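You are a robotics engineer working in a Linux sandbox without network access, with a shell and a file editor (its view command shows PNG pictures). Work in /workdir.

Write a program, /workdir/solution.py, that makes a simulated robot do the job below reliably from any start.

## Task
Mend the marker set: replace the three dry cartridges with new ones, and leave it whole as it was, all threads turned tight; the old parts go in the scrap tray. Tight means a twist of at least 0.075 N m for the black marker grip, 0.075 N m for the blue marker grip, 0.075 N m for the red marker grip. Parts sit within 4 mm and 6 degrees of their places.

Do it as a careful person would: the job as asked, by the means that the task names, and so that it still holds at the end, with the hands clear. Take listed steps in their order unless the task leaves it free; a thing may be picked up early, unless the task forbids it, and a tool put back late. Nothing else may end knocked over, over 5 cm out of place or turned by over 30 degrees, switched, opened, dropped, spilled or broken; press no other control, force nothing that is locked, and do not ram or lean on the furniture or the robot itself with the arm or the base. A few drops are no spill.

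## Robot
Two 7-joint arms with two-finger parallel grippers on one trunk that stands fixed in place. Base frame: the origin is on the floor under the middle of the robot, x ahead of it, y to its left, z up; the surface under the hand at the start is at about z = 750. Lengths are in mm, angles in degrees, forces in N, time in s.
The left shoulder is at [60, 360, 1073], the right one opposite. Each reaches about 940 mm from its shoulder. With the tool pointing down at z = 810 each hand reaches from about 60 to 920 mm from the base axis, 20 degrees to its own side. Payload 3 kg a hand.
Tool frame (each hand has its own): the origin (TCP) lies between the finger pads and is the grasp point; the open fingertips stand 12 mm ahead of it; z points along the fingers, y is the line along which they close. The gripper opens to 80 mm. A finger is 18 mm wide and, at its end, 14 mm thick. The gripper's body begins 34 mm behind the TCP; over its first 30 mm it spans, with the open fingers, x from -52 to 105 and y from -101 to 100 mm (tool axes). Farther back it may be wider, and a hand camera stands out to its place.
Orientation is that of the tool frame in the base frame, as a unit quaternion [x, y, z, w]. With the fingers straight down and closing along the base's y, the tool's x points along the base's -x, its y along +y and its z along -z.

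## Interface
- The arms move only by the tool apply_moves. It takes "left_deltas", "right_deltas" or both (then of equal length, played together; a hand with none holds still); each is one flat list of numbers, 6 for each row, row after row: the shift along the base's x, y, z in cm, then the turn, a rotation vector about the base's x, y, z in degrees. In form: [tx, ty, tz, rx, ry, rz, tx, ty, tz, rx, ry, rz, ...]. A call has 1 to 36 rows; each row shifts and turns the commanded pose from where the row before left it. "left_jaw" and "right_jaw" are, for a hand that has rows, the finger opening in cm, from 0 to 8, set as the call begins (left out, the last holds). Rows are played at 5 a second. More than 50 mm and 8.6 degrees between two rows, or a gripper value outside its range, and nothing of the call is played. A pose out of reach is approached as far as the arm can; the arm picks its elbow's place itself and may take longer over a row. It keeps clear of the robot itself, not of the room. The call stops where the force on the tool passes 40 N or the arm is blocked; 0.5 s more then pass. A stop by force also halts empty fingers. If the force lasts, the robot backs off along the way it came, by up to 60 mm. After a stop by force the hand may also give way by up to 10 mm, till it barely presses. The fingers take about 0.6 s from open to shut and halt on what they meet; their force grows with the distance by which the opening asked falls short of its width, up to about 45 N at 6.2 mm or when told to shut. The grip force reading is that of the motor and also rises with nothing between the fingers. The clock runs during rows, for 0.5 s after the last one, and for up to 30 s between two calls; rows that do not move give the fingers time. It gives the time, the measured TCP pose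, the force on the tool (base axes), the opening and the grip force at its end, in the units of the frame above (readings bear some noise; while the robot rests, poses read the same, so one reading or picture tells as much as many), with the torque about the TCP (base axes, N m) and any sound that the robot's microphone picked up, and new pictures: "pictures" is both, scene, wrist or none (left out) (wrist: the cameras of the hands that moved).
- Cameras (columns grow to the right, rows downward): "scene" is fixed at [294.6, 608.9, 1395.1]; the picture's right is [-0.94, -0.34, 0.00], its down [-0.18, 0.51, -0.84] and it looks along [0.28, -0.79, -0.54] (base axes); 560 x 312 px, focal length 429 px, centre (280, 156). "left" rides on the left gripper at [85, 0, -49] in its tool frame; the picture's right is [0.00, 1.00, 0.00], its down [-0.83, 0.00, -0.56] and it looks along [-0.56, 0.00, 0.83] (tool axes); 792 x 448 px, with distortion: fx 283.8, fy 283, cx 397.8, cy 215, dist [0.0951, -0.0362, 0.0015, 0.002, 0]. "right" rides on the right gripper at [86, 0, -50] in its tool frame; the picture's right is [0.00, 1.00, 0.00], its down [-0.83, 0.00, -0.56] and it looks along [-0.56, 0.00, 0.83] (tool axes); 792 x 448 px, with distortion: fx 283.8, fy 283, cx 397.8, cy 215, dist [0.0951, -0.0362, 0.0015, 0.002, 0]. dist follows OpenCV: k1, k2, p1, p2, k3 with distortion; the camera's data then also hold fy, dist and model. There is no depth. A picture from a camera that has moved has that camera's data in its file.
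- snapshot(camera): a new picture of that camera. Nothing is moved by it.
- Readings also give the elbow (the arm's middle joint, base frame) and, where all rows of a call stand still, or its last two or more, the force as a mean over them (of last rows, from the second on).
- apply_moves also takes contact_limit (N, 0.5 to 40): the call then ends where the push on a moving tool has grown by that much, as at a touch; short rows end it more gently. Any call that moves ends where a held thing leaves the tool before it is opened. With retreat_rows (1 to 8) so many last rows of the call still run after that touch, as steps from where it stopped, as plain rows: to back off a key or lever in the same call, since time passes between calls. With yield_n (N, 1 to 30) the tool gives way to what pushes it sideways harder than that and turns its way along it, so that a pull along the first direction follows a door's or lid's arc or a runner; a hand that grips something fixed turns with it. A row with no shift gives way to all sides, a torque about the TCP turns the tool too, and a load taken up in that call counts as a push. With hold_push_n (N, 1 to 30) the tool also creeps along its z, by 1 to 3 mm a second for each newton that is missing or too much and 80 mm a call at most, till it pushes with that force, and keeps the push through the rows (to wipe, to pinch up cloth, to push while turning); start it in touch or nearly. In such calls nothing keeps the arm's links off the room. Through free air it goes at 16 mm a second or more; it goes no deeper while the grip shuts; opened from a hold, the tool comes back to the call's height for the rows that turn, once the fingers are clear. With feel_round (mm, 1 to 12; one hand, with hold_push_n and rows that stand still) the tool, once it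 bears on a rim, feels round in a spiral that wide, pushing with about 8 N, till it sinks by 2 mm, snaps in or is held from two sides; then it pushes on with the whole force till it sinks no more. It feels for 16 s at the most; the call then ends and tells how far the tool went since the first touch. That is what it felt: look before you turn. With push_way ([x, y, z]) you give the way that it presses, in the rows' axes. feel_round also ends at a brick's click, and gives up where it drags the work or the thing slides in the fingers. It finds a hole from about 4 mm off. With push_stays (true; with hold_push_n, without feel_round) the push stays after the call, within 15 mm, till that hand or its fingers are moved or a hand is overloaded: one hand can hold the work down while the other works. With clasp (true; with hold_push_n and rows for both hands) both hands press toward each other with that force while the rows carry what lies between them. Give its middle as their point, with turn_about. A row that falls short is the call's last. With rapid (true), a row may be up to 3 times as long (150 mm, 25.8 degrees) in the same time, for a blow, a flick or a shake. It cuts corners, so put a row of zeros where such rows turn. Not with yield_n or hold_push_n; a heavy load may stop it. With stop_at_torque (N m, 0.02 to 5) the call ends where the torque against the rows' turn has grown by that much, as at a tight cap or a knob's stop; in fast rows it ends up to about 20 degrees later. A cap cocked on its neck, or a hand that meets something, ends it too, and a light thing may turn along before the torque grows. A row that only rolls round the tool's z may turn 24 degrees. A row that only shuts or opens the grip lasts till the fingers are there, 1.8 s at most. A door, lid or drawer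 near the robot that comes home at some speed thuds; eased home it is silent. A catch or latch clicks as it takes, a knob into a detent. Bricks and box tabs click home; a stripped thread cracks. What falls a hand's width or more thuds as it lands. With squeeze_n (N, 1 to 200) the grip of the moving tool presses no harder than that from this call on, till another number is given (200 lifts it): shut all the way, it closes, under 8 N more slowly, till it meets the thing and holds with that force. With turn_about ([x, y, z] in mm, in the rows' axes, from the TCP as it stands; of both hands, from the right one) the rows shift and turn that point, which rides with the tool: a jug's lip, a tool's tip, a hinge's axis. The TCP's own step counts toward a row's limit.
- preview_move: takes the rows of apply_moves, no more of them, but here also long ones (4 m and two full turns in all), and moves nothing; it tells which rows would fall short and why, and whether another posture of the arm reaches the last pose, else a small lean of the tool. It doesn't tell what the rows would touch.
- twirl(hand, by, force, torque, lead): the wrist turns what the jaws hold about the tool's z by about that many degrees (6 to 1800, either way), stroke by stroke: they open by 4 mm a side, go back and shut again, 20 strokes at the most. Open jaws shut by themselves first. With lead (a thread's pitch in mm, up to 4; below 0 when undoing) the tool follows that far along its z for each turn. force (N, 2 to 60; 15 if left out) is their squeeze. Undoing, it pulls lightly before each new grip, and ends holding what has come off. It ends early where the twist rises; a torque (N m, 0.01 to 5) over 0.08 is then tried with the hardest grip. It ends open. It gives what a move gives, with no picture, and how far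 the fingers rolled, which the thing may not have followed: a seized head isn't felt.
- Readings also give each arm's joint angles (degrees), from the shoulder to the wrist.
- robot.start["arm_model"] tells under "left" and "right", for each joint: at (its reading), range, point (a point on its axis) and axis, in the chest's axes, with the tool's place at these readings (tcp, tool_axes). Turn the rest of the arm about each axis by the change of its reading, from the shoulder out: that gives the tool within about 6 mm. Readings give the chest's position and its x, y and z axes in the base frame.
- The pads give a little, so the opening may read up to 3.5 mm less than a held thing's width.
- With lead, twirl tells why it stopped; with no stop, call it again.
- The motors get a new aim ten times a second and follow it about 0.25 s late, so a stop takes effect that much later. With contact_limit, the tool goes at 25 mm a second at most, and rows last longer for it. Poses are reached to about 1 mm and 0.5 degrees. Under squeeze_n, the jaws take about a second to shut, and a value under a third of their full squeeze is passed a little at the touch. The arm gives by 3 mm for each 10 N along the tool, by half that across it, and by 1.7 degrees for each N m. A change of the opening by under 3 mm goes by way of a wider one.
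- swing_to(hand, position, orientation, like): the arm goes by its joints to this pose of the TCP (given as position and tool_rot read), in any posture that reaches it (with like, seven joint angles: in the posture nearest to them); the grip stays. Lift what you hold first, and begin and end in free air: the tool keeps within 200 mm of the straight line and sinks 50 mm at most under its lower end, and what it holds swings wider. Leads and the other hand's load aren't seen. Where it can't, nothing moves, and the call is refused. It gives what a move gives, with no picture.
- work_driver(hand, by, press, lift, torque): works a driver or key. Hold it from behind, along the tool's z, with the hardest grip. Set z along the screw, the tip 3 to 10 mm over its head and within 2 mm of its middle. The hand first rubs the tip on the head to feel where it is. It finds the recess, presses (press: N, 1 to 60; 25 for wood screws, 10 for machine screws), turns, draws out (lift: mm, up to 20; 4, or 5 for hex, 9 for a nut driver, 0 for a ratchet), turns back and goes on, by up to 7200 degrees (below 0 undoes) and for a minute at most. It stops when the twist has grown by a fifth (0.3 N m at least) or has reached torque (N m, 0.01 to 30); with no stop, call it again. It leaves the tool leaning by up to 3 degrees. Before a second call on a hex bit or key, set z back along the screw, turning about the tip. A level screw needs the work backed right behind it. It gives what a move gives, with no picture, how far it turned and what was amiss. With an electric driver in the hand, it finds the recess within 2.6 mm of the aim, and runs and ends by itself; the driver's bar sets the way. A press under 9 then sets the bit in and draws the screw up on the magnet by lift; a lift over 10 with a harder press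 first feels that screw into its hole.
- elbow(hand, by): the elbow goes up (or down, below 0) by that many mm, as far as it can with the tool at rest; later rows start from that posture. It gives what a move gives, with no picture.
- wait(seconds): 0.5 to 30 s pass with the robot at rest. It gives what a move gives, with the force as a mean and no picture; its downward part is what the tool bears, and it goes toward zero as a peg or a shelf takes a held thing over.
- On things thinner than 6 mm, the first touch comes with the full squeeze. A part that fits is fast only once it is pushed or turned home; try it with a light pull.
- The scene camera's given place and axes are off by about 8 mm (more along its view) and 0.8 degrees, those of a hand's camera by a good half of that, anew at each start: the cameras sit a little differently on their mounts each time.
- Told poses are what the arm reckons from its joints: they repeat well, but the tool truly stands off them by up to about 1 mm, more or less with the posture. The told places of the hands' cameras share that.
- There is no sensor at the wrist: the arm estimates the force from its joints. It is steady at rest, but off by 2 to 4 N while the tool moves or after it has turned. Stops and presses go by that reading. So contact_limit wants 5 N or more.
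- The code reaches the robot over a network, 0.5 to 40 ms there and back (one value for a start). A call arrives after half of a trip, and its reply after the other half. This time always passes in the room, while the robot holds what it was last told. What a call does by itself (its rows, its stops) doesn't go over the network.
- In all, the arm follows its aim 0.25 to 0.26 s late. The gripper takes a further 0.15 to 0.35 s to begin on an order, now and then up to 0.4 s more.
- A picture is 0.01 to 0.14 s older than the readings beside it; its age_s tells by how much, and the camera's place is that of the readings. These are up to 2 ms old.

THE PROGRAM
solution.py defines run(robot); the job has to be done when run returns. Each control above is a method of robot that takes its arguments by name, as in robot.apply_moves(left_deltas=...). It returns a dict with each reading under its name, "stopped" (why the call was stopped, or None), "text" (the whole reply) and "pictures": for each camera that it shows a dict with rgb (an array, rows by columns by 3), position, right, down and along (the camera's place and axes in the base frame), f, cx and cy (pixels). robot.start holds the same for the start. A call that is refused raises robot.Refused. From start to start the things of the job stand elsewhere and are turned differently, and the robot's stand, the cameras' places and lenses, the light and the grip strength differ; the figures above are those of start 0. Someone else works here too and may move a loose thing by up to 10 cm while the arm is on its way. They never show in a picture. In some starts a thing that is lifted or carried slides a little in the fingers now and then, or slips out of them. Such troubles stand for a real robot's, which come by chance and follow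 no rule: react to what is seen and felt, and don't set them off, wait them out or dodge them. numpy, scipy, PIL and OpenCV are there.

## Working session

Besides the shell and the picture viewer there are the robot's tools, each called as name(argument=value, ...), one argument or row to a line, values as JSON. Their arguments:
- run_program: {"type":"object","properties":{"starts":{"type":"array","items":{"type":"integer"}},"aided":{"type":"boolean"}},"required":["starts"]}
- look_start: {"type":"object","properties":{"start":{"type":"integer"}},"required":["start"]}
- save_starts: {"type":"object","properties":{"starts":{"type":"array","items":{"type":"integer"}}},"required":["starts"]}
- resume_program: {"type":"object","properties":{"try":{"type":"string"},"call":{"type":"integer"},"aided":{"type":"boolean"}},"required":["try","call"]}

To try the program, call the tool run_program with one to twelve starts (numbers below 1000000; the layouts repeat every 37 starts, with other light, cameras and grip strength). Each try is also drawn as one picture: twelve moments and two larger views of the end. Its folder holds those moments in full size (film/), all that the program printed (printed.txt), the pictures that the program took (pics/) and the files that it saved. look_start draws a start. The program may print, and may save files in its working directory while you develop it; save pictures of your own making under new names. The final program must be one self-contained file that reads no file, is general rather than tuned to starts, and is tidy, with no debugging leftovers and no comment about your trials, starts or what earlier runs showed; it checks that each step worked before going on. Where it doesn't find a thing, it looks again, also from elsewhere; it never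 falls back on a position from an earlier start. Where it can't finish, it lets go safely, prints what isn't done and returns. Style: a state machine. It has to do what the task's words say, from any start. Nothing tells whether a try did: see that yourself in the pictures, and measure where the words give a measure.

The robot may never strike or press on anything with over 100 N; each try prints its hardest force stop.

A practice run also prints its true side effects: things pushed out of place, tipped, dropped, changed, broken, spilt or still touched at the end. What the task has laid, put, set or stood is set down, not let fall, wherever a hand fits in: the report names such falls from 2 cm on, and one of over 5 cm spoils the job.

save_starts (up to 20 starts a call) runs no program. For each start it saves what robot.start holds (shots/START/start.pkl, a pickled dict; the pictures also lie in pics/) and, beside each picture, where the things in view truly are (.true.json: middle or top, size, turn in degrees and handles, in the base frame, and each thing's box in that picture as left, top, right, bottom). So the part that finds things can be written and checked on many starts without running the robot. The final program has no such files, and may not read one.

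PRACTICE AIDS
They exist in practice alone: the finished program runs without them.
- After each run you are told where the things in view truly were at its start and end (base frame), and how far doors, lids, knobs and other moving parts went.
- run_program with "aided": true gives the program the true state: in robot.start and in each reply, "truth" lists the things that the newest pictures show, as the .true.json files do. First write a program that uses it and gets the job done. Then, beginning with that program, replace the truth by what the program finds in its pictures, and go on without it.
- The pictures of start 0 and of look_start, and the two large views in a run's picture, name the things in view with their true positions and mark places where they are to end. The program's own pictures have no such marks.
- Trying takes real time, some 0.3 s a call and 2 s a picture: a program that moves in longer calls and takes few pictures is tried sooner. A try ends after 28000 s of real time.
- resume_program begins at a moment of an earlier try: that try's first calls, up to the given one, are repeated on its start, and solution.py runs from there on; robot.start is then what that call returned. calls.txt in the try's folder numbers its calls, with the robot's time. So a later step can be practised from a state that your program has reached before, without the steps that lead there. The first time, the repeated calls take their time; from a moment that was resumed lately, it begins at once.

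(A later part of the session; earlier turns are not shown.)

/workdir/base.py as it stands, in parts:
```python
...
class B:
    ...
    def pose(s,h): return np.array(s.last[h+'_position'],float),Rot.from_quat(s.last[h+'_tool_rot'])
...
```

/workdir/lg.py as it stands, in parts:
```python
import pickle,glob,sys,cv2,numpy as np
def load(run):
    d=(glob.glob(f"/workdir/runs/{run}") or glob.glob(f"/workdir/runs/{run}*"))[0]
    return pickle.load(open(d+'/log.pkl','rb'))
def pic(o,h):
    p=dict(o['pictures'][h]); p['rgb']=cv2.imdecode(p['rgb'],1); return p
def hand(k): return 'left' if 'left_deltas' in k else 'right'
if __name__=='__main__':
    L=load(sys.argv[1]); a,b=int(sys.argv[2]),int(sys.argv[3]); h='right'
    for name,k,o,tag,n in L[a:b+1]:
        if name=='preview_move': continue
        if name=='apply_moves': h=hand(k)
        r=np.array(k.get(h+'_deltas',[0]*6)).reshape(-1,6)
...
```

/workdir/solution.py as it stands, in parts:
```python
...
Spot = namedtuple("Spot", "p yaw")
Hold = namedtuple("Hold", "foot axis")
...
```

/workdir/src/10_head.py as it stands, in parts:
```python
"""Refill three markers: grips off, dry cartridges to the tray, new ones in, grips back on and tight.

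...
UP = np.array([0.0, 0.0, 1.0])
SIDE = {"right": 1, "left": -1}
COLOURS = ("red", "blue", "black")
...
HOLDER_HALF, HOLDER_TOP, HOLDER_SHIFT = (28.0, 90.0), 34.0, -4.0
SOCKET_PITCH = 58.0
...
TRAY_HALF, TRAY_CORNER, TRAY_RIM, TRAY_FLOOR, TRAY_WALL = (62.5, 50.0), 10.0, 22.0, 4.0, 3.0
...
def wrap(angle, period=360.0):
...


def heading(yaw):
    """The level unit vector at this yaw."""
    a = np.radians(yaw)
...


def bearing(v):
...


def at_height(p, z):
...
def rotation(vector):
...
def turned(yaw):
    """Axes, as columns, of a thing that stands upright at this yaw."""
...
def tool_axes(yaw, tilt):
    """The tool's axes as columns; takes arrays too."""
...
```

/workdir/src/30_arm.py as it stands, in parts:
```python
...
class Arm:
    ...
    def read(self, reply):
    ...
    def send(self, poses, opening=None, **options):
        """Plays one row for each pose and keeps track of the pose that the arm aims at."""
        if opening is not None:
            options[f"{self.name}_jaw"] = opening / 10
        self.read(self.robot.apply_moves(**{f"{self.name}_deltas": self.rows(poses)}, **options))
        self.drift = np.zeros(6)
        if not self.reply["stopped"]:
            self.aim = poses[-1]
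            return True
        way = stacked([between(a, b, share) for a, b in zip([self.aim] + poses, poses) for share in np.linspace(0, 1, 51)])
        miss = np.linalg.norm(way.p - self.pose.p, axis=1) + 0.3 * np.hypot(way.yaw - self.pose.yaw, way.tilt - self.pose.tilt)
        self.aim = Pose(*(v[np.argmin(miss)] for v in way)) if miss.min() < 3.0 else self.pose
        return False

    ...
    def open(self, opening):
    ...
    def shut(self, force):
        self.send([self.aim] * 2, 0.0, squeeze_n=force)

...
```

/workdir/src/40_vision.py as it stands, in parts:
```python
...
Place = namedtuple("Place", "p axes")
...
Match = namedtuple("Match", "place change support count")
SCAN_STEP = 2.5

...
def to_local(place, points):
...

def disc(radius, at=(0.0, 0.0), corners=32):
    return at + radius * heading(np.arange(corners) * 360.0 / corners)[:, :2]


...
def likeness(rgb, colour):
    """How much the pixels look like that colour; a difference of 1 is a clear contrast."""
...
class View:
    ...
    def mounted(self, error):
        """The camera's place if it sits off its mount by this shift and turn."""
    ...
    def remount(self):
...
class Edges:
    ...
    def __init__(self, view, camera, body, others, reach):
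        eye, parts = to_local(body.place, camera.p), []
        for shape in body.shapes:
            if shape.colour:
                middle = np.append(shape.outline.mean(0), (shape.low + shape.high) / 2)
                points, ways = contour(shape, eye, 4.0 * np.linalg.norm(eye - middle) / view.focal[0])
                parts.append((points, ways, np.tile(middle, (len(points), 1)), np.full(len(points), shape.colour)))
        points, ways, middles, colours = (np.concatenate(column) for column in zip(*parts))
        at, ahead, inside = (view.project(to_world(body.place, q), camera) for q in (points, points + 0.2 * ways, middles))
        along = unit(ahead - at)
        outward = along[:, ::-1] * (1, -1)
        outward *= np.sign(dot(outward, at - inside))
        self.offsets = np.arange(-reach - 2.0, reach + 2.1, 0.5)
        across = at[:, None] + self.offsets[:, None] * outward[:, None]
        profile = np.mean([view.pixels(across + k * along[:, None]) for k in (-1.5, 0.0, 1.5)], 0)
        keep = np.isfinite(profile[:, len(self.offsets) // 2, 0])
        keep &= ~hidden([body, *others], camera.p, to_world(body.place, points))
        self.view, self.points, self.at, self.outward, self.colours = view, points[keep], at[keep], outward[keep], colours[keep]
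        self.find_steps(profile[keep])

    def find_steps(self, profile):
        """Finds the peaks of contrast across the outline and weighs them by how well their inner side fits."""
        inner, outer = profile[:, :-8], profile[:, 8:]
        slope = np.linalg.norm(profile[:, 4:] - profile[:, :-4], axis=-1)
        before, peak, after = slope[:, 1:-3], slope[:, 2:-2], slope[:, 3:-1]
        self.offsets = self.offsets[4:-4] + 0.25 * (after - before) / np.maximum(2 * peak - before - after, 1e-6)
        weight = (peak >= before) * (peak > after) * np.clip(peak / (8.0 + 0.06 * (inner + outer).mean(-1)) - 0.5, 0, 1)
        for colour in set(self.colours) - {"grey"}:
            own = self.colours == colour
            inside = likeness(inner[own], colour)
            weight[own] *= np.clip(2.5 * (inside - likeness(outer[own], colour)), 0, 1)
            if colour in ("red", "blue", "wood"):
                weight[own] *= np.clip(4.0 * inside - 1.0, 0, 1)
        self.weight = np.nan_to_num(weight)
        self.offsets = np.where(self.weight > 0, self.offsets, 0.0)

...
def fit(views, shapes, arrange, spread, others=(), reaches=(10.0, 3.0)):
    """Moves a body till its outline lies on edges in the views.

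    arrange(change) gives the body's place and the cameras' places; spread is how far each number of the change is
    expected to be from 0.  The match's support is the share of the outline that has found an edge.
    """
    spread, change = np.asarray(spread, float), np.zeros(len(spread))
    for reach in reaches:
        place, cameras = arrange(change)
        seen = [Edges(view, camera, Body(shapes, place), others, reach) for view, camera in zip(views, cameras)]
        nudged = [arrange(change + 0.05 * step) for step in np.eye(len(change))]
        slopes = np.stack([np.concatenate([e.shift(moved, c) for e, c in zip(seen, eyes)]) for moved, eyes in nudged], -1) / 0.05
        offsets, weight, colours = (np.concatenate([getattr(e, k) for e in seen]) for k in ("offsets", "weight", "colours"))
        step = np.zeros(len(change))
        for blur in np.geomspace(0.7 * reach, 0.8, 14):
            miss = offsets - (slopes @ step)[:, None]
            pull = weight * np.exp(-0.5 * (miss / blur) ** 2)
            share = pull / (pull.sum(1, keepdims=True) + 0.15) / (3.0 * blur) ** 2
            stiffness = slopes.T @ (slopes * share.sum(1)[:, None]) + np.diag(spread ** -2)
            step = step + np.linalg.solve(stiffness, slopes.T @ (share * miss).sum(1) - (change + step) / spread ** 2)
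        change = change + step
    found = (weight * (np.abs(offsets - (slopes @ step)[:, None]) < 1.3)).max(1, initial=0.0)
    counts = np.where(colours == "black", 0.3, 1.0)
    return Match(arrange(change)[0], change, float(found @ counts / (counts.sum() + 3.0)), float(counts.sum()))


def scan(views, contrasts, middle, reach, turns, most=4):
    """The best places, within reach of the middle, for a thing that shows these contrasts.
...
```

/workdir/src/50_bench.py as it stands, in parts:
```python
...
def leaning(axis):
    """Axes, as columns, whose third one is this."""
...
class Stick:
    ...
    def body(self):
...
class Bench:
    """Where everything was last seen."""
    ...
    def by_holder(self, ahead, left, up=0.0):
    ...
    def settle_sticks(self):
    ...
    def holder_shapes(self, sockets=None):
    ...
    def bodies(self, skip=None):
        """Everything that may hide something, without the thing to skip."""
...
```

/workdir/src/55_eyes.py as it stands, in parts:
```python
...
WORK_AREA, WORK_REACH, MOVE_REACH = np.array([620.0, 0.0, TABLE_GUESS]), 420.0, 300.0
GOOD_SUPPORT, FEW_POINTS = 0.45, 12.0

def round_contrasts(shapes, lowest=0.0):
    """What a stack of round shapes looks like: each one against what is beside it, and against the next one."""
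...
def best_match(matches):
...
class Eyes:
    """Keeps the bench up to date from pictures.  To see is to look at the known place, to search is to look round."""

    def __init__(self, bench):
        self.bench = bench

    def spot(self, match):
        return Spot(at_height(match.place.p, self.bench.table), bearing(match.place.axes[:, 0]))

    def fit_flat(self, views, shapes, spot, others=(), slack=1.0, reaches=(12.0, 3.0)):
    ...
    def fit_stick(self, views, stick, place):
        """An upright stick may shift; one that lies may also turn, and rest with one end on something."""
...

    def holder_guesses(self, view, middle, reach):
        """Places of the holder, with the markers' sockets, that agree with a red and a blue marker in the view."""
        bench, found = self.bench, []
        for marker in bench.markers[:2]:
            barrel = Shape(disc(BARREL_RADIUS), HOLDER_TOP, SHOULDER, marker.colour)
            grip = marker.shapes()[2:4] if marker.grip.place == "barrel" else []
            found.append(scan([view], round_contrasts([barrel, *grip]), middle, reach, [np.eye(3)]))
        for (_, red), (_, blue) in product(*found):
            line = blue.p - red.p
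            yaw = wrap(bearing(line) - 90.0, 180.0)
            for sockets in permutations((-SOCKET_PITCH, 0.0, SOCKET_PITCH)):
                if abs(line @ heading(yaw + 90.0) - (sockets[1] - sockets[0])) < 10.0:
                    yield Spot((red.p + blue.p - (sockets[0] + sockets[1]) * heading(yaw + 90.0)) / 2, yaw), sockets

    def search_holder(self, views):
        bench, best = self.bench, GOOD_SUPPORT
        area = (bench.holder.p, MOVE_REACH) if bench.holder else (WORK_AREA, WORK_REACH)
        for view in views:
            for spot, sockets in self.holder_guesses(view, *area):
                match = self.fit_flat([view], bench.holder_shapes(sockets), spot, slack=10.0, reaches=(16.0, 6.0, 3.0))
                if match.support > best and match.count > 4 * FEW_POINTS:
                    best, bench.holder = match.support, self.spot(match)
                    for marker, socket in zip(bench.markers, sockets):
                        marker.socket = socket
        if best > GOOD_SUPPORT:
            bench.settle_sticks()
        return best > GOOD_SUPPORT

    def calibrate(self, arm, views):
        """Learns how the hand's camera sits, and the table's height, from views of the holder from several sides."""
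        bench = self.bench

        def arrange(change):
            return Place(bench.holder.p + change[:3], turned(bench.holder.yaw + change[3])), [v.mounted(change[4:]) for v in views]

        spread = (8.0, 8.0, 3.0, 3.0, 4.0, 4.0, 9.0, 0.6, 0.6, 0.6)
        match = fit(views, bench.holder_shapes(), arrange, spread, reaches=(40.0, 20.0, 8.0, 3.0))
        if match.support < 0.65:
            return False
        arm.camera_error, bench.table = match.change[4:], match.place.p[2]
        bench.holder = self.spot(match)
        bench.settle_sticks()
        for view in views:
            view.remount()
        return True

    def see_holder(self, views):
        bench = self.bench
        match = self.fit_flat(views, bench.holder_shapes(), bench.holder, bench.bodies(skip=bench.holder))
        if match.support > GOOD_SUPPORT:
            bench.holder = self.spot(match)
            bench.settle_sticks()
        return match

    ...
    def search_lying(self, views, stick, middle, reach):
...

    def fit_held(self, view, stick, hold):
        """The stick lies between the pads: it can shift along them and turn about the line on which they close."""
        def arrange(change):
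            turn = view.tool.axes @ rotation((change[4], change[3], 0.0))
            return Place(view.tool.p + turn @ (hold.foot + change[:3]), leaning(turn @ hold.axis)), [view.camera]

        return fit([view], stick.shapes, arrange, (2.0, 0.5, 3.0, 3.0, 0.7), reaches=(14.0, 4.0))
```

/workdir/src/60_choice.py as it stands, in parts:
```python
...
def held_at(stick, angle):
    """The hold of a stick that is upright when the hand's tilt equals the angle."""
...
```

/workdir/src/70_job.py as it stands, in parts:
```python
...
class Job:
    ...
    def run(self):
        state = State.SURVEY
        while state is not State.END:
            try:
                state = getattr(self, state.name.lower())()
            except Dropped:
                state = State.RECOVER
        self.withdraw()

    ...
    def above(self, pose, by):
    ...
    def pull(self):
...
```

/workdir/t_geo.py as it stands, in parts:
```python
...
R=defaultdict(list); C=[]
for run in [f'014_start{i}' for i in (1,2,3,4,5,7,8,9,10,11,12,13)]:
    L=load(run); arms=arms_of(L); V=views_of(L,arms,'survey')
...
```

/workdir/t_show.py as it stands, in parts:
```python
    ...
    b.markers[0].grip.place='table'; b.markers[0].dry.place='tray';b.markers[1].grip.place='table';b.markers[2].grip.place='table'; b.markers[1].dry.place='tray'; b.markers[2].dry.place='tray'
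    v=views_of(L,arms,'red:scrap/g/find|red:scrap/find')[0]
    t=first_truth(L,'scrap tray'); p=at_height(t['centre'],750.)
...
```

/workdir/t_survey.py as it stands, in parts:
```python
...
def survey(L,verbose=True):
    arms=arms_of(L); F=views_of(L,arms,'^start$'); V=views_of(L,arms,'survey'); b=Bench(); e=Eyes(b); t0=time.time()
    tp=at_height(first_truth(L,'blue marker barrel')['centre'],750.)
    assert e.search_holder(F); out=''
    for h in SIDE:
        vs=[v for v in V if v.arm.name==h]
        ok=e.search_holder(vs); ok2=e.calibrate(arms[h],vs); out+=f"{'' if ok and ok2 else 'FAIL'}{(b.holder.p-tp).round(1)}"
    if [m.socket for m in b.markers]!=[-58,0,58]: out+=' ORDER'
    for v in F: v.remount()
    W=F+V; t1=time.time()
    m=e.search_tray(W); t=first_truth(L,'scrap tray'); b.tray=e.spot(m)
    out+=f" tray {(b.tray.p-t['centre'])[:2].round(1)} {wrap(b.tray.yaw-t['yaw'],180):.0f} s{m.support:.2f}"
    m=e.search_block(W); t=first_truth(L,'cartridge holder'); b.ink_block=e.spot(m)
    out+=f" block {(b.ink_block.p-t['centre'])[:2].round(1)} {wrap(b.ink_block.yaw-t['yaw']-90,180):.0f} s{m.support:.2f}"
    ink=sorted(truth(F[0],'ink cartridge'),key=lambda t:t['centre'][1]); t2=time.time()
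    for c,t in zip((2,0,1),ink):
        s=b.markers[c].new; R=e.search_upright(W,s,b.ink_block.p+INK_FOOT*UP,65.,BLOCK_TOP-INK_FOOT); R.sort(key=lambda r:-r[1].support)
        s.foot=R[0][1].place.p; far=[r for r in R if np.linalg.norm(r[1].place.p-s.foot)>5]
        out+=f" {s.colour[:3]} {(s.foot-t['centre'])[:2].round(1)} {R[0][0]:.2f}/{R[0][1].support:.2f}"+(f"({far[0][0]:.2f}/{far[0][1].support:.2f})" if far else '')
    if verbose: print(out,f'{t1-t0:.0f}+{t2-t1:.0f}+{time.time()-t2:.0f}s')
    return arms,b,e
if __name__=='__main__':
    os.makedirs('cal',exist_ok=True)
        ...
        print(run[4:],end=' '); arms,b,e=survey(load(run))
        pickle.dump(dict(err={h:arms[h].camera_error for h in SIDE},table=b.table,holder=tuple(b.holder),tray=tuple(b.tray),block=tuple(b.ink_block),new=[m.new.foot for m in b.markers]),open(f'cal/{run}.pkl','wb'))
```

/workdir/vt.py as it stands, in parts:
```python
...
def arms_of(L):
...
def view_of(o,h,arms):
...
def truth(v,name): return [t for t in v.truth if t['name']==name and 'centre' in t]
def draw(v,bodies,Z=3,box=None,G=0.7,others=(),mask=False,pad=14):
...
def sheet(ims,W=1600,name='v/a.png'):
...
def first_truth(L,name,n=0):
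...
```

```bash
cd /workdir && python3 - <<'EOF'
def sub(path, old, new):
    s=open(path).read(); assert s.count(old)==1,(path,old,s.count(old)); open(path,'w').write(s.replace(old,new))
s=open('src/55_eyes.py').read()
a=s.index('    def holder_guesses'); b=s.index('    def see_holder')
s=s[:a]+'''    def holder_in(self, view):
        """The best match of the holder, with the markers' sockets, that agrees with a red and a blue marker."""
        bench, found, matches = self.bench, [], []
        area = (bench.holder.p, MOVE_REACH) if bench.holder else (WORK_AREA, WORK_REACH)
        for marker in bench.markers[:2]:
            barrel, _, *above = marker.shapes()
            shapes = [barrel] + above[:2] * (marker.grip.place == "barrel")
            found.append(scan([view], round_contrasts(shapes, HOLDER_TOP), *area, [np.eye(3)]))
        for (_, red), (_, blue) in product(*found):
            yaw = wrap(bearing(blue.p - red.p) - 90.0, 180.0)
            left = heading(yaw + 90.0)
            for sockets in permutations((-SOCKET_PITCH, 0.0, SOCKET_PITCH)):
                if abs((blue.p - red.p) @ left - (sockets[1] - sockets[0])) < 10.0:
                    spot = Spot((red.p + blue.p - (sockets[0] + sockets[1]) * left) / 2, yaw)
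                    matches.append((self.fit_flat([view], bench.holder_shapes(sockets), spot, slack=10.0, reaches=WIDE), sockets))
        matches = [(match, sockets) for match, sockets in matches if match.support > GOOD_SUPPORT and match.count > 60]
        return max(matches, key=lambda pair: pair[0].support, default=None)

    def search_holder(self, views):
        """Gives the views that agree on the order of the markers, each with the holder's place as it shows there."""
        found = [(view, *pair) for view in views if (pair := self.holder_in(view))]
        if not found:
            return []
        order = max((sockets for *_, sockets in found), key=lambda o: sum(m.support for _, m, sockets in found if sockets == o))
        found = [(view, match) for view, match, sockets in found if sockets == order]
        for marker, socket in zip(self.bench.markers, order):
            marker.socket = socket
        self.set_holder(best_match(match for _, match in found))
        return found

    def set_holder(self, match):
        self.bench.holder = self.spot(match)
        self.bench.settle_sticks()

    def calibrate(self, arm, views):
        """Learns how the hand's camera sits, and the table's height, from views of the holder from several sides."""
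        bench, found = self.bench, self.search_holder(views)
        if len(found) < 2:
            return False
        yaw, spread = bench.holder.yaw, np.array([8.0, 8.0, 3.0, 4.0, 4.0, 9.0])
        terms = np.vstack([np.hstack([np.eye(3), -view.told.axes]) for view, _ in found])
        gaps = np.concatenate([match.place.p - bench.holder.p for _, match in found])
        rough = np.linalg.solve(terms.T @ terms + np.diag(spread ** -2), terms.T @ gaps)

        def error(change):
            return np.append(rough[3:] + change[3:6], change[6:9])

        def arrange(change):
            return Place(bench.holder.p + rough[:3] + change[:3], turned(yaw + change[9])), [v.mounted(error(change)) for v in views]

        match = fit(views, bench.holder_shapes(), arrange, (*spread, 0.6, 0.6, 0.6, 3.0), reaches=WIDE)
        if match.support < 0.65:
            return False
        arm.camera_error, bench.table = error(match.change), match.place.p[2]
        self.set_holder(match)
        return True

'''+s[b:]
s=s.replace('''            bench.holder = self.spot(match)
            bench.settle_sticks()
        return match''','''            self.set_holder(match)
        return match''').replace('GOOD_SUPPORT, FEW_POINTS = 0.45, 12.0','GOOD_SUPPORT, FEW_POINTS, WIDE = 0.45, 12.0, (16.0, 6.0, 3.0)').replace('reaches=(16.0, 6.0, 3.0)','reaches=WIDE')
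open('src/55_eyes.py','w').write(s)
sub('src/40_vision.py','''        for colour in set(self.colours) - {"grey"}:
            own = self.colours == colour
            inside = likeness(inner[own], colour)
            weight[own] *= np.clip(2.5 * (inside - likeness(outer[own], colour)), 0, 1)
            if colour in ("red", "blue", "wood"):
                weight[own] *= np.clip(4.0 * inside - 1.0, 0, 1)
''','''        for colour in set(self.colours):
            own = self.colours == colour
            inside = likeness(inner[own], colour)
            if colour != "grey":
                weight[own] *= np.clip(2.5 * (inside - likeness(outer[own], colour)), 0, 1)
            if colour in ("red", "blue", "wood"):
                weight[own] *= np.clip(4.0 * inside - 1.0, 0, 1)
            else:
                weight[own] *= np.clip(3.0 - 4.0 * np.maximum(likeness(inner[own], "red"), likeness(inner[own], "blue")), 0, 1)
''')
sub('t_survey.py',"ok=e.search_holder(vs); ok2","ok=True; ok2")
sub('t_survey.py',"for v in F: v.remount()","for v in F+V: v.remount()")
EOF
export OMP_NUM_THREADS=1 OPENBLAS_NUM_THREADS=1; (python3 t_survey.py 014_start{1,2,3,4,5,7} 012_start6 > /tmp/a.txt 2>&1 &  python3 t_survey.py 014_start{8,9,10,11,12,13} 012_start19 011_start0 > /tmp/b.txt 2>&1; wait); cat /tmp/a.txt /tmp/b.txt | sed 's/tray.*bla/bla/'
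cat > t_replay.py <<'EOF'
from vt import *
from collections import defaultdict
def setup(run):
    L=load(run); arms=arms_of(L); c=pickle.load(open(f'cal/{run}.pkl','rb')); b=Bench(); e=Eyes(b)
    for h in SIDE: arms[h].camera_error=c['err'][h]
    b.table=c['table']; b.holder=Spot(*c['holder']); b.tray=Spot(*c['tray']); b.ink_block=Spot(*c['block'])
    for i,m in enumerate(b.markers): m.socket=(i-1)*58.; m.new.foot=c['new'][i]
    b.settle_sticks(); return L,arms,b,e
def tnear(v,s):
    name={"grip":f"{s.colour} marker grip","dry":"dry cartridge","new":"ink cartridge"}[s.kind]
    mid=s.foot+s.axis*(30.5 if s.kind=='grip' else 47.5); ts=truth(v,name)
    if not ts: return np.full(3,np.nan),None
    t=min(ts,key=lambda t:np.linalg.norm(t['centre']-mid)); d=mid-t['centre']
    return (d if np.linalg.norm(d)<25 else np.full(3,np.nan)),t
def put(s,m): s.foot,s.axis=m.place.p,m.place.axes[:,2]
def replay(run,R,hook=None):
    L,arms,b,e=setup(run); angle=0; last=None
    for name,k,o,tag,n in L:
        tag=tag.replace('g/','').replace(':g',':')
        if ':' not in tag: continue
        col,st=tag.split(':'); mk=b.markers[COLOURS.index(col)]; kc='K' if col=='black' else 'C'
        if name=='apply_moves' and 'squeeze_n' in k and 'take' in st:
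            a=arms[hand(k)]; a.read(o); angle=a.pose.tilt
        if not o.get('pictures') or st=='withdraw': continue
        v=view_of(o,hand(k),arms); v.n=n; v.tag=tag; v.run=run
        def rec(key,m,d): 
            R[key].append((m.support,m.count,*d,run,n))
            if hook: hook(key,v,m,b,mk)
        def holder(key):
            m=e.see_holder([v]); t=truth(v,f'{col} marker barrel'); rec('holder@'+key,m,(b.by_holder(0,mk.socket)-at_height(t[0]['centre'],b.table-m.change[2])) if t else np.full(3,np.nan))
        def stick(key,s):
            m=e.fit_stick([v],s,s.body().place); old=s.foot,s.axis; put(s,m); d,t=tnear(v,s); rec(key+kc,m,d)
            if m.support<.3: s.foot,s.axis=old
        def held(key,s):
            s.place='hand'; h=held_at(s,angle); m=e.fit_held(v,s,h); put(s,m); d,t=tnear(v,s); d=d@turned(v.arm.pose.yaw)
            rec(key+kc,m,d); R[key+kc+'_tip'].append((m.support,m.count,*((to_local(v.tool,s.foot)-h.foot)@tool_axes(0,angle).T),run,n)); return m
        if st=='unscrew/take/find': holder('unscrew'); stick('grip_on',mk.grip)
        elif st=='park': held('held_grip',mk.grip)
        elif st=='park/find':
            s=mk.grip; s.place='table'; s.foot=at_height(truth(v,f'{col} marker grip')[0]['centre'],b.table); s.axis=UP; stick('grip_table',s)
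        elif st=='pull/take/find': holder('pull'); stick('dry_in',mk.dry)
        elif st=='scrap':
            held('held_dry',mk.dry); m=e.fit_flat([v],TRAY_SHAPES,b.tray,b.bodies()); rec('tray',m,m.place.p-at_height(first_truth(L,'scrap tray')['centre'],750.))
        elif st=='scrap/find':
            s=mk.dry; s.place='tray'; r=e.search_lying([v],s,b.tray.p+TRAY_FLOOR*UP,45.); sc,m=max(r,key=lambda r:r[0]+r[1].support); put(s,m); d,t=tnear(v,s); rec('dry_tray'+kc,m,(d[0],d[1],sc))
        elif st=='fetch/take/find':
            m=e.fit_flat([v],BLOCK_SHAPES,b.ink_block,b.bodies(skip=b.ink_block)); rec('block',m,m.change[:3]); stick('new_block',mk.new)
        elif st=='insert': held('held_new',mk.new); holder('insert')
        elif st=='insert/find': mk.new.place='barrel'; b.settle_sticks(); stick('new_in',mk.new)
        elif st=='pick/take/find': stick('grip_table',mk.grip)
        elif st=='fit': held('held_grip',mk.grip); holder('fit')
        elif st=='tighten/take/find': mk.grip.place='barrel'; b.settle_sticks(); holder('tighten'); stick('grip_loose',mk.grip)
        elif st=='tighten/find': mk.tight=True; b.settle_sticks(); stick('grip_on',mk.grip)
def report(R):
    for k in sorted(R):
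        A=np.array([r[:5] for r in R[k]],float); w=R[k][int(np.argmin(A[:,0]))]; d=A[:,2:]; wd=R[k][int(np.nanargmax(np.nan_to_num(np.hypot(d[:,0],d[:,1]))))]
        print(f"{k:16s} n{len(A):3d} sup min {A[:,0].min():.2f} p10 {np.percentile(A[:,0],10):.2f} med {np.median(A[:,0]):.2f} cnt {A[:,1].min():.0f}/{np.median(A[:,1]):.0f} mean {np.nanmean(d,0).round(1)} sd {np.nanstd(d,0).round(1)} max {np.nanmax(abs(d),0).round(1)} nan {np.isnan(d[:,0]).sum()} w {w[5][9:]}#{w[6]} d {wd[5][9:]}#{wd[6]}")
if __name__=='__main__':
    R=defaultdict(list)
    for run in sys.argv[1:] or [f'014_start{i}' for i in (1,2,3,4,5,7,8,9,10,11,12,13)]: replay(run,R)
    report(R)
EOF
time python3 t_replay.py 2>&1 | grep -v Warn
```

```text
start1 [ 0.1 -0.9 -1.3][ 0.6  0.8 -1. ] bla [ 1.5 -0.3] 0.67/0.78(0.42/0.47) red [2.  0.5] 0.79/0.82(0.23/0.33) blu [2.  1.1] 0.68/0.75(0.40/0.41) 13+3+1s
start2 [-0.  -0.6 -1.1][-0.2  0.1 -0.4] bla [-0.3 -0.6] 0.71/0.80(0.43/0.44) red [ 0.1 -0.6] 0.63/0.78(0.22/0.38) blu [ 0.1 -0.3] 0.52/0.80(0.38/0.42) 11+3+1s
start3 [-0.   0.5 -1.4][-1.1 -1.7 -0.6] bla [-2.  -1.2] 0.78/0.61(0.37/0.29) red [-3.  -1.8] 0.79/0.69(0.25/0.10) blu [-1.9 -1.7] 0.63/0.76(0.30/0.18) 11+3+2s
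start4 [-0.1 -0.5 -1.7][ 0.3  0.1 -0.7] bla [0.9 0.2] 0.69/0.77(0.46/0.39) red [ 0.3 -0.5] 0.77/0.85(0.23/0.24) blu [0.9 0.1] 0.75/0.84(0.31/0.20) 12+3+2s
start5 [-0.4  1.2 -1.4][ 0.1 -0.2 -0.9] bla [-2.8  0. ] 0.73/0.61(0.54/0.32) red [-2.9 -0.2] 0.73/0.64(0.25/0.18) blu [-2.5 -0. ] 0.74/0.55(0.30/0.33) 11+3+2s
start7 [-0.9  0.  -1.1][-0.3  0.1 -0.4] bla [0.4 1. ] 0.73/0.72(0.43/0.34) red [-0.6  0.9] 0.36/0.79(0.28/0.29) blu [0.8 2.3] 0.75/0.69(0.38/0.41) 11+3+2s
start6 [-0.5  0.8 -1.4][-0.1 -0.7 -0.8] bla [-1.1 -0.2] 0.73/0.77(0.56/0.37) red [-0.7 -0.6] 0.68/0.77(0.24/0.29) blu [-0.7 -0.6] 0.29/0.84(0.38/0.40) 11+3+1s
start8 [ 0.  -0.4 -1. ][-0.1 -0.3 -1.1] bla [-0.1 -1. ] 0.70/0.68(0.42/0.45) red [ 0.3 -0.2] 0.39/0.84(0.24/0.20) blu [ 0.2 -0.6] 0.69/0.82(0.23/0.20) 13+2+1s
start9 [ 0.4  0.2 -1.6][-0.7 -0.7 -0.2] bla [-1.5 -0.2] 0.41/0.68(0.44/0.51) red [-1.3 -0.2] 0.62/0.82(0.23/0.23) blu [-0.4 -0.2] 0.25/0.76(0.25/0.19) 11+2+1s
start10 [-0.2  1.9 -1.5][ 0.4 -0.7 -0.8] bla [-1.6  2.6] 0.68/0.66(0.43/0.34) red [-0.9 -0.2] 0.60/0.65(0.26/0.25) blu [-2.   2.8] 0.40/0.54(0.30/0.25) 9+2+2s
start11 [ 0.7 -0.1 -1. ][ 0.3  0.4 -2.7] bla [1.8 1.1] 0.70/0.70(0.37/0.42) red [1.5 1.7] 0.67/0.81(0.28/0.29) blu [2.2 2.5] 0.73/0.78(0.37/0.23) 11+3+2s
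start12 [-0.4 -0.4 -1.4][ 0.5  0.1 -0.3] bla [-0.1  0.1] 0.47/0.66(0.55/0.38) red [0.4 0.7] 0.75/0.81(0.28/0.22) blu [0.2 1.1] 0.76/0.82(0.36/0.39) 12+3+2s
start13 [ 1.3 -0.5 -2.2][-0.5  0.5  0.4] bla [ 1.5 -0.4] 0.74/0.75(0.48/0.38) red [ 1.4 -0.2] 0.78/0.74(0.27/0.27) blu [0.8 0.2] 0.69/0.65(0.35/0.26) 11+3+1s
start19 [ 0.9 -0.9 -2.4][-0.5 -0.3 -0.6] bla [ 1.3 -1.2] 0.71/0.67(0.34/0.36) red [ 0.9 -0.9] 0.25/0.69(0.33/0.20) blu [ 0.9 -1.2] 0.60/0.81(0.28/0.20) 15+3+2s
start0 [-0.7 -0.3 -1. ][ 0.4 -1.  -1. ] bla [-0.4 -0.7] 0.78/0.77(0.33/0.42) red [-1.4 -0.7] 0.75/0.81(0.27/0.31) blu [-0.1 -0.5] 0.39/0.80(0.32/0.29) 10+3+1s
block            n 36 sup min 0.60 p10 0.64 med 0.70 cnt 107/135 mean [ 0.3 -0.  -0.3] sd [1.  0.9 0.6] max [2.1 2.3 2. ] nan 0 w 9#184 d 3#227
dry_inC          n 24 sup min 0.22 p10 0.28 med 0.45 cnt 12/15 mean [-0.2  0.3  0.2] sd [1.  0.8 0.7] max [2.1 2.7 1.7] nan 0 w 12#127 d 10#151
dry_inK          n 12 sup min 0.13 p10 0.18 med 0.29 cnt 4/5 mean [0.1 0.  0.2] sd [0.7 0.8 0.7] max [1.3 1.4 1.7] nan 0 w 3#168 d 4#175
dry_trayC        n 24 sup min 0.82 p10 0.84 med 0.90 cnt 68/76 mean [ 0.3 -0.2  0.4] sd [0.6 1.  0.1] max [1.4 2.5 0.6] nan 0 w 5#165 d 13#143
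dry_trayK        n 12 sup min 0.20 p10 0.24 med 0.58 cnt 32/45 mean [1.4 7.1 0.5] sd [ 2.9 10.6  0. ] max [ 6.  20.1  0.6] nan 4 w 5#183 d 2#183
grip_looseC      n 24 sup min 0.75 p10 0.81 med 0.89 cnt 62/84 mean [ 0.2  0.2 -1.1] sd [0.9 0.7 0.6] max [2.4 1.5 2.9] nan 0 w 13#304 d 13#304
grip_looseK      n 12 sup min 0.84 p10 0.85 med 0.88 cnt 28/59 mean [-0.2  0.  -1.1] sd [0.5 0.9 0.7] max [1.  1.8 3. ] nan 0 w 7#341 d 3#345
grip_onC         n 48 sup min 0.54 p10 0.72 med 0.85 cnt 43/74 mean [-0.  -0.  -1.2] sd [0.5 0.8 0.6] max [1.  1.8 3. ] nan 0 w 7#319 d 13#324
grip_onK         n 24 sup min 0.58 p10 0.60 med 0.77 cnt 12/44 mean [-0.1  0.1 -1.2] sd [0.5 0.8 0.7] max [1.1 1.7 3.2] nan 0 w 1#355 d 3#365
grip_tableC      n 48 sup min 0.77 p10 0.87 med 0.92 cnt 66/74 mean [-0.1  0.  -0.4] sd [0.7 0.7 0.6] max [2.1 2.  2.3] nan 0 w 13#92 d 13#291
grip_tableK      n 24 sup min 0.85 p10 0.86 med 0.87 cnt 47/51 mean [ 0.2  0.2 -0.2] sd [0.5 0.8 0.7] max [1.2 1.6 2.1] nan 0 w 4#331 d 10#321
held_dryC        n 24 sup min 0.13 p10 0.15 med 0.48 cnt 60/84 mean [-0.4 -0.  -0.7] sd [0.8 0.5 0.6] max [1.9 1.  2.3] nan 0 w 11#135 d 3#134
held_dryC_tip    n 24 sup min 0.13 p10 0.15 med 0.48 cnt 60/84 mean [-0.9  0.1 -0.3] sd [1.1 0.5 0.5] max [3.6 1.  1.4] nan 0 w 11#135 d 12#163
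held_dryK        n 12 sup min 0.05 p10 0.12 med 0.70 cnt 49/76 mean [-0.2  0.1 -0.1] sd [0.8 0.3 0.7] max [1.9 0.6 1.3] nan 0 w 1#170 d 3#175
held_dryK_tip    n 12 sup min 0.05 p10 0.12 med 0.70 cnt 49/76 mean [-0.2  0.2 -0.2] sd [1.  0.5 0.6] max [2.7 1.  1.2] nan 0 w 1#170 d 11#171
held_gripC       n 48 sup min 0.33 p10 0.43 med 0.67 cnt 64/76 mean [ 0.1  0.1 -1. ] sd [0.6 0.7 0.6] max [1.4 1.8 2.3] nan 0 w 8#86 d 10#251
held_gripC_tip   n 48 sup min 0.33 p10 0.43 med 0.67 cnt 64/76 mean [ 0.4  0.1 -0.7] sd [0.7 0.5 0.6] max [2.1 1.2 2.2] nan 0 w 8#86 d 8#86
held_gripK       n 24 sup min 0.59 p10 0.67 med 0.78 cnt 47/56 mean [ 0.   0.2 -0.5] sd [0.6 0.7 0.8] max [1.5 2.  2. ] nan 0 w 10#112 d 3#114
held_gripK_tip   n 24 sup min 0.59 p10 0.67 med 0.78 cnt 47/56 mean [ 0.5  0.2 -0.5] sd [0.4 0.5 0.7] max [1.7 1.1 1.6] nan 0 w 10#112 d 3#333
held_newC        n 48 sup min 0.69 p10 0.74 med 0.81 cnt 91/102 mean [-0.9  0.  -0. ] sd [1.5 0.9 1. ] max [4.6 2.3 2.9] nan 0 w 3#196 d 9#211
held_newC_tip    n 48 sup min 0.69 p10 0.74 med 0.81 cnt 91/102 mean [-1.7 -0.2 -0.1] sd [2.7 0.7 1. ] max [7.1 2.  2.6] nan 0 w 3#196 d 5#198
held_newK        n 24 sup min 0.39 p10 0.42 med 0.59 cnt 39/42 mean [ 1.8  0.3 -0.7] sd [2.8 0.6 1.1] max [6.6 1.6 3. ] nan 0 w 4#238 d 2#235
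held_newK_tip    n 24 sup min 0.39 p10 0.42 med 0.59 cnt 39/42 mean [ 2.4  0.4 -0.8] sd [5.  0.7 1. ] max [11.3  2.   3.2] nan 0 w 4#238 d 2#235
holder@fit       n 36 sup min 0.62 p10 0.71 med 0.78 cnt 265/342 mean [ 0.2  0.1 -0.6] sd [0.5 0.7 0.8] max [1.3 1.8 2.7] nan 0 w 5#251 d 10#251
holder@insert    n 72 sup min 0.00 p10 0.69 med 0.76 cnt 1/258 mean [ 0.1 -0.1 -0.2] sd [0.7 0.7 0.6] max [1.5 1.8 2.2] nan 0 w 12#241 d 3#198
holder@pull      n 36 sup min 0.58 p10 0.62 med 0.69 cnt 63/192 mean [-0.  -0.  -0.3] sd [0.7 0.6 0.5] max [1.7 1.3 1.3] nan 0 w 9#145 d 13#129
holder@tighten   n 36 sup min 0.71 p10 0.74 med 0.83 cnt 213/369 mean [-0.   0.1 -0.7] sd [0.6 0.7 0.6] max [1.7 1.8 2.3] nan 0 w 1#335 d 3#345
holder@unscrew   n 36 sup min 0.67 p10 0.72 med 0.79 cnt 269/364 mean [ 0.1 -0.  -0.4] sd [0.5 0.7 0.8] max [1.4 1.8 2.8] nan 0 w 12#65 d 10#38
new_blockC       n 24 sup min 0.69 p10 0.71 med 0.78 cnt 71/76 mean [ 0.2 -0.2 -0.3] sd [0.8 0.8 0.8] max [1.8 2.2 2.3] nan 0 w 12#213 d 3#189
new_blockK       n 12 sup min 0.48 p10 0.53 med 0.72 cnt 37/40 mean [ 0.3  0.1 -0.5] sd [0.7 0.8 0.8] max [1.8 2.1 2.1] nan 0 w 9#220 d 10#227
new_inC          n 24 sup min 0.76 p10 0.77 med 0.80 cnt 22/30 mean [-0.2  0.   0.2] sd [0.7 0.9 0.7] max [1.7 2.1 1.8] nan 0 w 1#216 d 3#203
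new_inK          n 12 sup min 0.62 p10 0.75 med 0.83 cnt 21/23 mean [-0.4 -0.   0.1] sd [0.7 1.1 0.7] max [1.4 2.9 1.8] nan 0 w 7#236 d 12#248
tray             n 36 sup min 0.82 p10 0.89 med 0.92 cnt 138/148 mean [ 0.1 -0.1 -1. ] sd [0.6 0.9 0.5] max [1.4 2.  1.9] nan 0 w 4#138 d 10#158
real	0m41.213s
user	0m37.581s
sys	0m0.903s
```

```bash
cd /workdir && cat > t_hook.py <<'EOF'
"""python3 t_hook.py key Z run#n ..."""
from t_replay import *
key=sys.argv[1]; Z=float(sys.argv[2]); want=defaultdict(list); ims=[]
for a in sys.argv[3:]: r,n=a.split('#'); want[r if '_' in r else '014_start'+r].append(int(n))
for run,ns in want.items():
    def hook(k,v,m,b,mk):
        if k.startswith(key) and v.n in ns:
            s=mk.new if 'new' in k else mk.dry if 'dry' in k else mk.grip
            print(run,v.n,k,m.change,f'{m.support:.2f}',f'tilt {v.arm.pose.tilt:.0f}')
            ims.append(draw(v,[Body(s.shapes,m.place)],Z=Z,pad=int(os.environ.get('PAD',16))))
    replay(run,defaultdict(list),hook)
sheet(ims)
EOF
python3 t_hook.py held_new 3.5 5#198 9#211 2#235 4#238 3#196 2#217 5#217
```

```text
014_start5 198 held_newC [ 1.12 -0.23  0.36  3.98  0.24] 0.85 tilt 5
014_start9 211 held_newC [ 1.56 -0.36 -0.3   3.56  0.49] 0.78 tilt 5
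014_start2 217 held_newC [ 1.29  0.22 -0.33  3.51  0.03] 0.76 tilt 5
014_start2 235 held_newK [-2.94  0.08  1.31 -5.42 -0.09] 0.67 tilt 5
014_start4 238 held_newK [-0.75 -0.32 -2.16 -1.44 -0.23] 0.39 tilt 0
014_start3 196 held_newC [-0.14 -0.31  0.38 -0.5   0.35] 0.69 tilt 10
```

View /workdir/v/a.png

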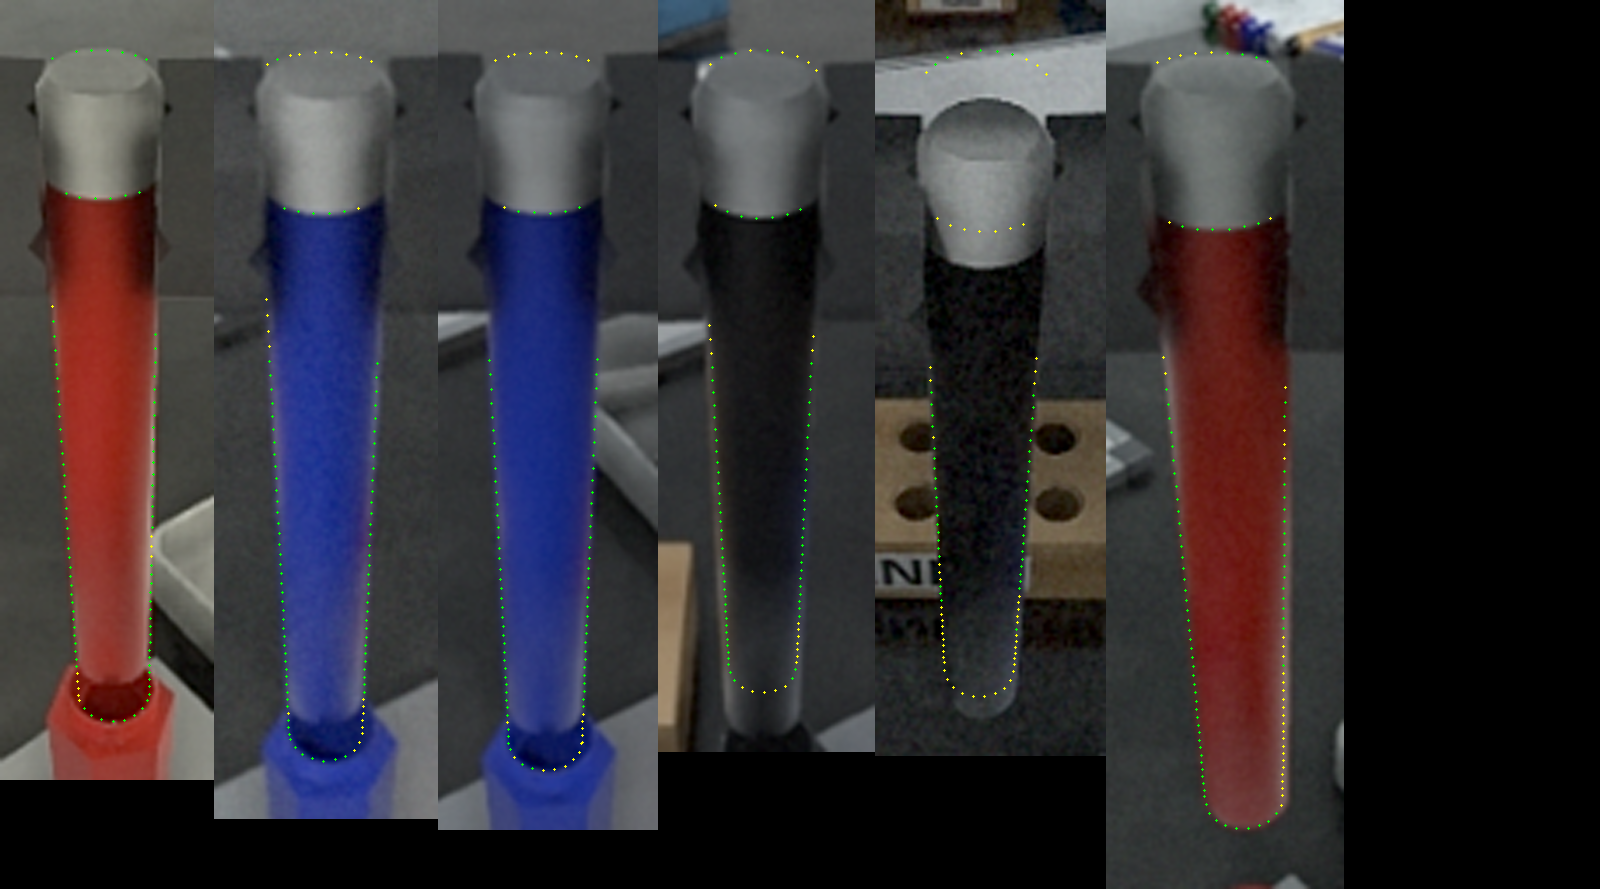

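```bash
cd /workdir && python3 - <<'EOF'
def sub(path, old, new):
    s=open(path).read(); assert s.count(old)==1,(path,old,s.count(old)); open(path,'w').write(s.replace(old,new))
V='src/40_vision.py'
sub(V,'''        self.view, self.points, self.at, self.outward, self.colours = view, points[keep], at[keep], outward[keep], colours[keep]
''','''        self.view, self.points, self.at, self.outward, self.colours = view, points[keep], at[keep], outward[keep], colours[keep]
        self.worth = worth[keep]
''')
sub(V,'''                parts.append((points, ways, np.tile(middle, (len(points), 1)), np.full(len(points), shape.colour)))
        points, ways, middles, colours = (np.concatenate(column) for column in zip(*parts))
''','''                on_end = (np.abs(ways[:, 2]) < 0.5) & (len(shape.outline) == ROUND)
                worth = np.where(on_end, 2.5, 1.0) * (0.4 if shape.colour == "black" else 1.0)
                parts.append((points, ways, worth, np.tile(middle, (len(points), 1)), np.full(len(points), shape.colour)))
        points, ways, worth, middles, colours = (np.concatenate(column) for column in zip(*parts))
''')
sub(V,'SCAN_STEP = 2.5','SCAN_STEP, ROUND = 2.5, 32')
sub(V,'corners=32','corners=ROUND')
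sub(V,'''            if colour != "grey":
                weight[own] *= np.clip(2.5 * (inside - likeness(outer[own], colour)), 0, 1)
''','''            least = {"grey": 1.0, "white": 0.35, "black": 0.35}.get(colour, 0.0)
            weight[own] *= np.clip(2.5 * (inside - likeness(outer[own], colour)), least, 1)
''')
sub(V,'''        offsets, weight, colours = (np.concatenate([getattr(e, k) for e in seen]) for k in ("offsets", "weight", "colours"))''','''        offsets, weight, worth = (np.concatenate([getattr(e, k) for e in seen]) for k in ("offsets", "weight", "worth"))''')
sub(V,'''            share = pull / (pull.sum(1, keepdims=True) + 0.15) / (3.0 * blur) ** 2''','''            share = worth[:, None] * pull / (pull.sum(1, keepdims=True) + 0.15) / (3.0 * blur) ** 2''')
sub(V,'''    counts = np.where(colours == "black", 0.3, 1.0)
    return Match(arrange(change)[0], change, float(found @ counts / (counts.sum() + 3.0)), float(counts.sum()))''','''    return Match(arrange(change)[0], change, float(found @ worth / (worth.sum() + 3.0)), float(worth.sum()))''')
s=open('src/55_eyes.py').read()
a=s.index('    def fit_held')
s=s[:a]+'''    def fit_held(self, view, stick, hold):
        """The stick can shift along the pads and turn between them.  Blur may make it look thicker or thinner."""
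        def arrange(change):
            turn, swell = view.tool.axes @ rotation((change[4], change[3], 0.0)), 1.0 + change[5] / 100
            return Place(view.tool.p + turn @ (hold.foot + change[:3]), leaning(turn @ hold.axis) * (swell, swell, 1.0)), [view.camera]

        return fit([view], stick.shapes, arrange, (1.2, 0.5, 3.0, 3.0, 0.7, 5.0), reaches=(8.0, 3.0))

    def held_match(self, view, stick, hold):
        match = self.fit_held(view, stick, hold)
        if match.support < 0.75:
            for slide, turn in product((0.0, -3.5, 3.5, 7.0, 10.5, 14.0, 18.0), (0, -4, 4, -8, 8, -13, 13, -19, 19, -26, 26)):
                axes = rotation((0.0, turn, 0.0))
                other = self.fit_held(view, stick, Hold(axes @ (hold.foot - slide * hold.axis), axes @ hold.axis))
                match = best_match([match, other._replace(support=other.support - 0.004 * (abs(slide) + abs(turn) / 2))])
        return match
'''
open('src/55_eyes.py','w').write(s)
sub('t_replay.py','m=e.fit_held(v,s,h)','m=e.held_match(v,s,h)')
sub('t_replay.py',"elif st=='insert': held('held_new',mk.new); holder('insert')","elif st=='insert' and last!=tag: held('held_new',mk.new); holder('insert')")
sub('t_replay.py',"        elif st=='tighten/find': mk.tight=True; b.settle_sticks(); stick('grip_on',mk.grip)\n","        elif st=='tighten/find': mk.tight=True; b.settle_sticks(); stick('grip_on',mk.grip)\n        last=tag\n")
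EOF
export OMP_NUM_THREADS=1 OPENBLAS_NUM_THREADS=1; time python3 t_replay.py 2>&1 | grep -v Warn | grep -E "held|dry_|holder@|new_"
```

```text
dry_inC          n 24 sup min 0.25 p10 0.33 med 0.54 cnt 27/34 mean [-0.2  0.3  0.2] sd [1.  0.9 0.7] max [2.1 2.8 1.7] nan 0 w 12#127 d 10#151
dry_inK          n 12 sup min 0.24 p10 0.34 med 0.43 cnt 11/15 mean [0.1 0.4 0.2] sd [0.7 0.9 0.7] max [1.3 1.5 1.7] nan 0 w 11#164 d 4#175
dry_trayC        n 24 sup min 0.78 p10 0.82 med 0.88 cnt 94/104 mean [ 0.3 -0.2  0.4] sd [0.6 1.  0.1] max [1.4 2.5 0.6] nan 0 w 7#160 d 13#143
dry_trayK        n 12 sup min 0.24 p10 0.30 med 0.55 cnt 41/64 mean [0.1 8.4 0.5] sd [3.2 7.6 0. ] max [ 6.  16.8  0.6] nan 4 w 5#183 d 9#177
held_dryC        n 24 sup min 0.70 p10 0.76 med 0.81 cnt 15/28 mean [-1.4  0.1  0.6] sd [2.6 0.4 7. ] max [ 6.1  0.9 19.9] nan 0 w 7#153 d 9#134
held_dryC_tip    n 24 sup min 0.70 p10 0.76 med 0.81 cnt 15/28 mean [0.9 0.2 1.9] sd [14.5  0.3  2.7] max [38.9  0.8  9.4] nan 0 w 7#153 d 5#158
held_dryK        n 12 sup min 0.60 p10 0.63 med 0.75 cnt 6/79 mean [ 0.9  0.1 -0.3] sd [4.1 0.4 5.3] max [ 8.3  0.6 12.8] nan 0 w 2#176 d 2#176
held_dryK_tip    n 12 sup min 0.60 p10 0.63 med 0.75 cnt 6/79 mean [ 0.6  0.1 -0.9] sd [12.1  0.5  3.5] max [29.1  1.   7.1] nan 0 w 2#176 d 4#182
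held_gripC       n 48 sup min 0.57 p10 0.74 med 0.81 cnt 18/86 mean [-0.2  0.1 -1.6] sd [1.9 0.7 2. ] max [ 6.4  1.8 13. ] nan 0 w 5#84 d 2#55
held_gripC_tip   n 48 sup min 0.57 p10 0.74 med 0.81 cnt 18/86 mean [-1.   0.1 -0.9] sd [6.6 0.4 2. ] max [18.1  1.2 10.9] nan 0 w 5#84 d 10#84
held_gripK       n 24 sup min 0.70 p10 0.73 med 0.82 cnt 22/102 mean [ 0.   0.2 -0.7] sd [0.8 0.7 1.2] max [3.3 2.  4.7] nan 0 w 9#114 d 4#118
held_gripK_tip   n 24 sup min 0.70 p10 0.73 med 0.82 cnt 22/102 mean [ 0.1  0.2 -0.6] sd [2.4 0.6 0.9] max [11.3  1.3  3.1] nan 0 w 9#114 d 4#118
held_newC        n 24 sup min 0.73 p10 0.76 med 0.86 cnt 28/133 mean [-0.2  0.1 -0.5] sd [4.1 0.9 1. ] max [19.4  2.4  2.7] nan 0 w 7#211 d 10#214
held_newC_tip    n 24 sup min 0.73 p10 0.76 med 0.86 cnt 28/133 mean [-0.9 -0.1 -0.3] sd [8.5 0.6 1.8] max [41.6  1.3  7.4] nan 0 w 7#211 d 10#214
held_newK        n 12 sup min 0.56 p10 0.58 med 0.63 cnt 42/64 mean [1.1 0.2 0.6] sd [8.2 0.5 2. ] max [17.8  1.2  4.3] nan 0 w 7#229 d 4#238
held_newK_tip    n 12 sup min 0.56 p10 0.58 med 0.63 cnt 42/64 mean [2.7 0.2 1.5] sd [17.7  0.6  3.4] max [36.2  1.7  8.3] nan 0 w 7#229 d 4#238
holder@fit       n 36 sup min 0.62 p10 0.68 med 0.76 cnt 377/498 mean [ 0.2  0.1 -0.7] sd [0.5 0.7 0.8] max [1.3 1.8 2.7] nan 0 w 5#251 d 10#251
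holder@insert    n 36 sup min 0.00 p10 0.64 med 0.69 cnt 0/335 mean [ 0.  -0.1 -0.3] sd [0.6 0.7 0.6] max [1.6 1.8 2.2] nan 0 w 12#241 d 10#234
holder@pull      n 36 sup min 0.50 p10 0.54 med 0.60 cnt 92/273 mean [-0.   0.  -0.3] sd [0.7 0.6 0.5] max [1.8 1.2 1.4] nan 0 w 12#127 d 13#129
holder@tighten   n 36 sup min 0.73 p10 0.77 med 0.83 cnt 276/533 mean [-0.1  0.1 -0.7] sd [0.6 0.7 0.6] max [1.7 1.7 2.5] nan 0 w 1#297 d 3#345
holder@unscrew   n 36 sup min 0.70 p10 0.73 med 0.77 cnt 377/538 mean [ 0.1 -0.  -0.4] sd [0.5 0.7 0.8] max [1.4 1.7 2.8] nan 0 w 12#65 d 10#38
new_blockC       n 24 sup min 0.65 p10 0.78 med 0.84 cnt 98/106 mean [ 0.2 -0.2 -0.4] sd [0.8 0.8 0.8] max [1.7 2.2 2.3] nan 0 w 12#213 d 3#189
new_blockK       n 12 sup min 0.55 p10 0.56 med 0.84 cnt 71/76 mean [ 0.2  0.2 -0.5] sd [0.6 0.8 0.7] max [1.5 2.3 2.1] nan 0 w 12#234 d 10#227
new_inC          n 24 sup min 0.85 p10 0.86 med 0.90 cnt 44/58 mean [-0.1 -0.   0.1] sd [0.7 0.9 0.7] max [1.6 2.1 1.9] nan 0 w 8#216 d 3#203
new_inK          n 12 sup min 0.75 p10 0.81 med 0.91 cnt 26/54 mean [-0.3  0.   0. ] sd [0.6 1.  0.7] max [1.4 2.4 2. ] nan 0 w 7#236 d 12#248
real	1m17.909s
user	1m15.545s
sys	0m0.916s
```

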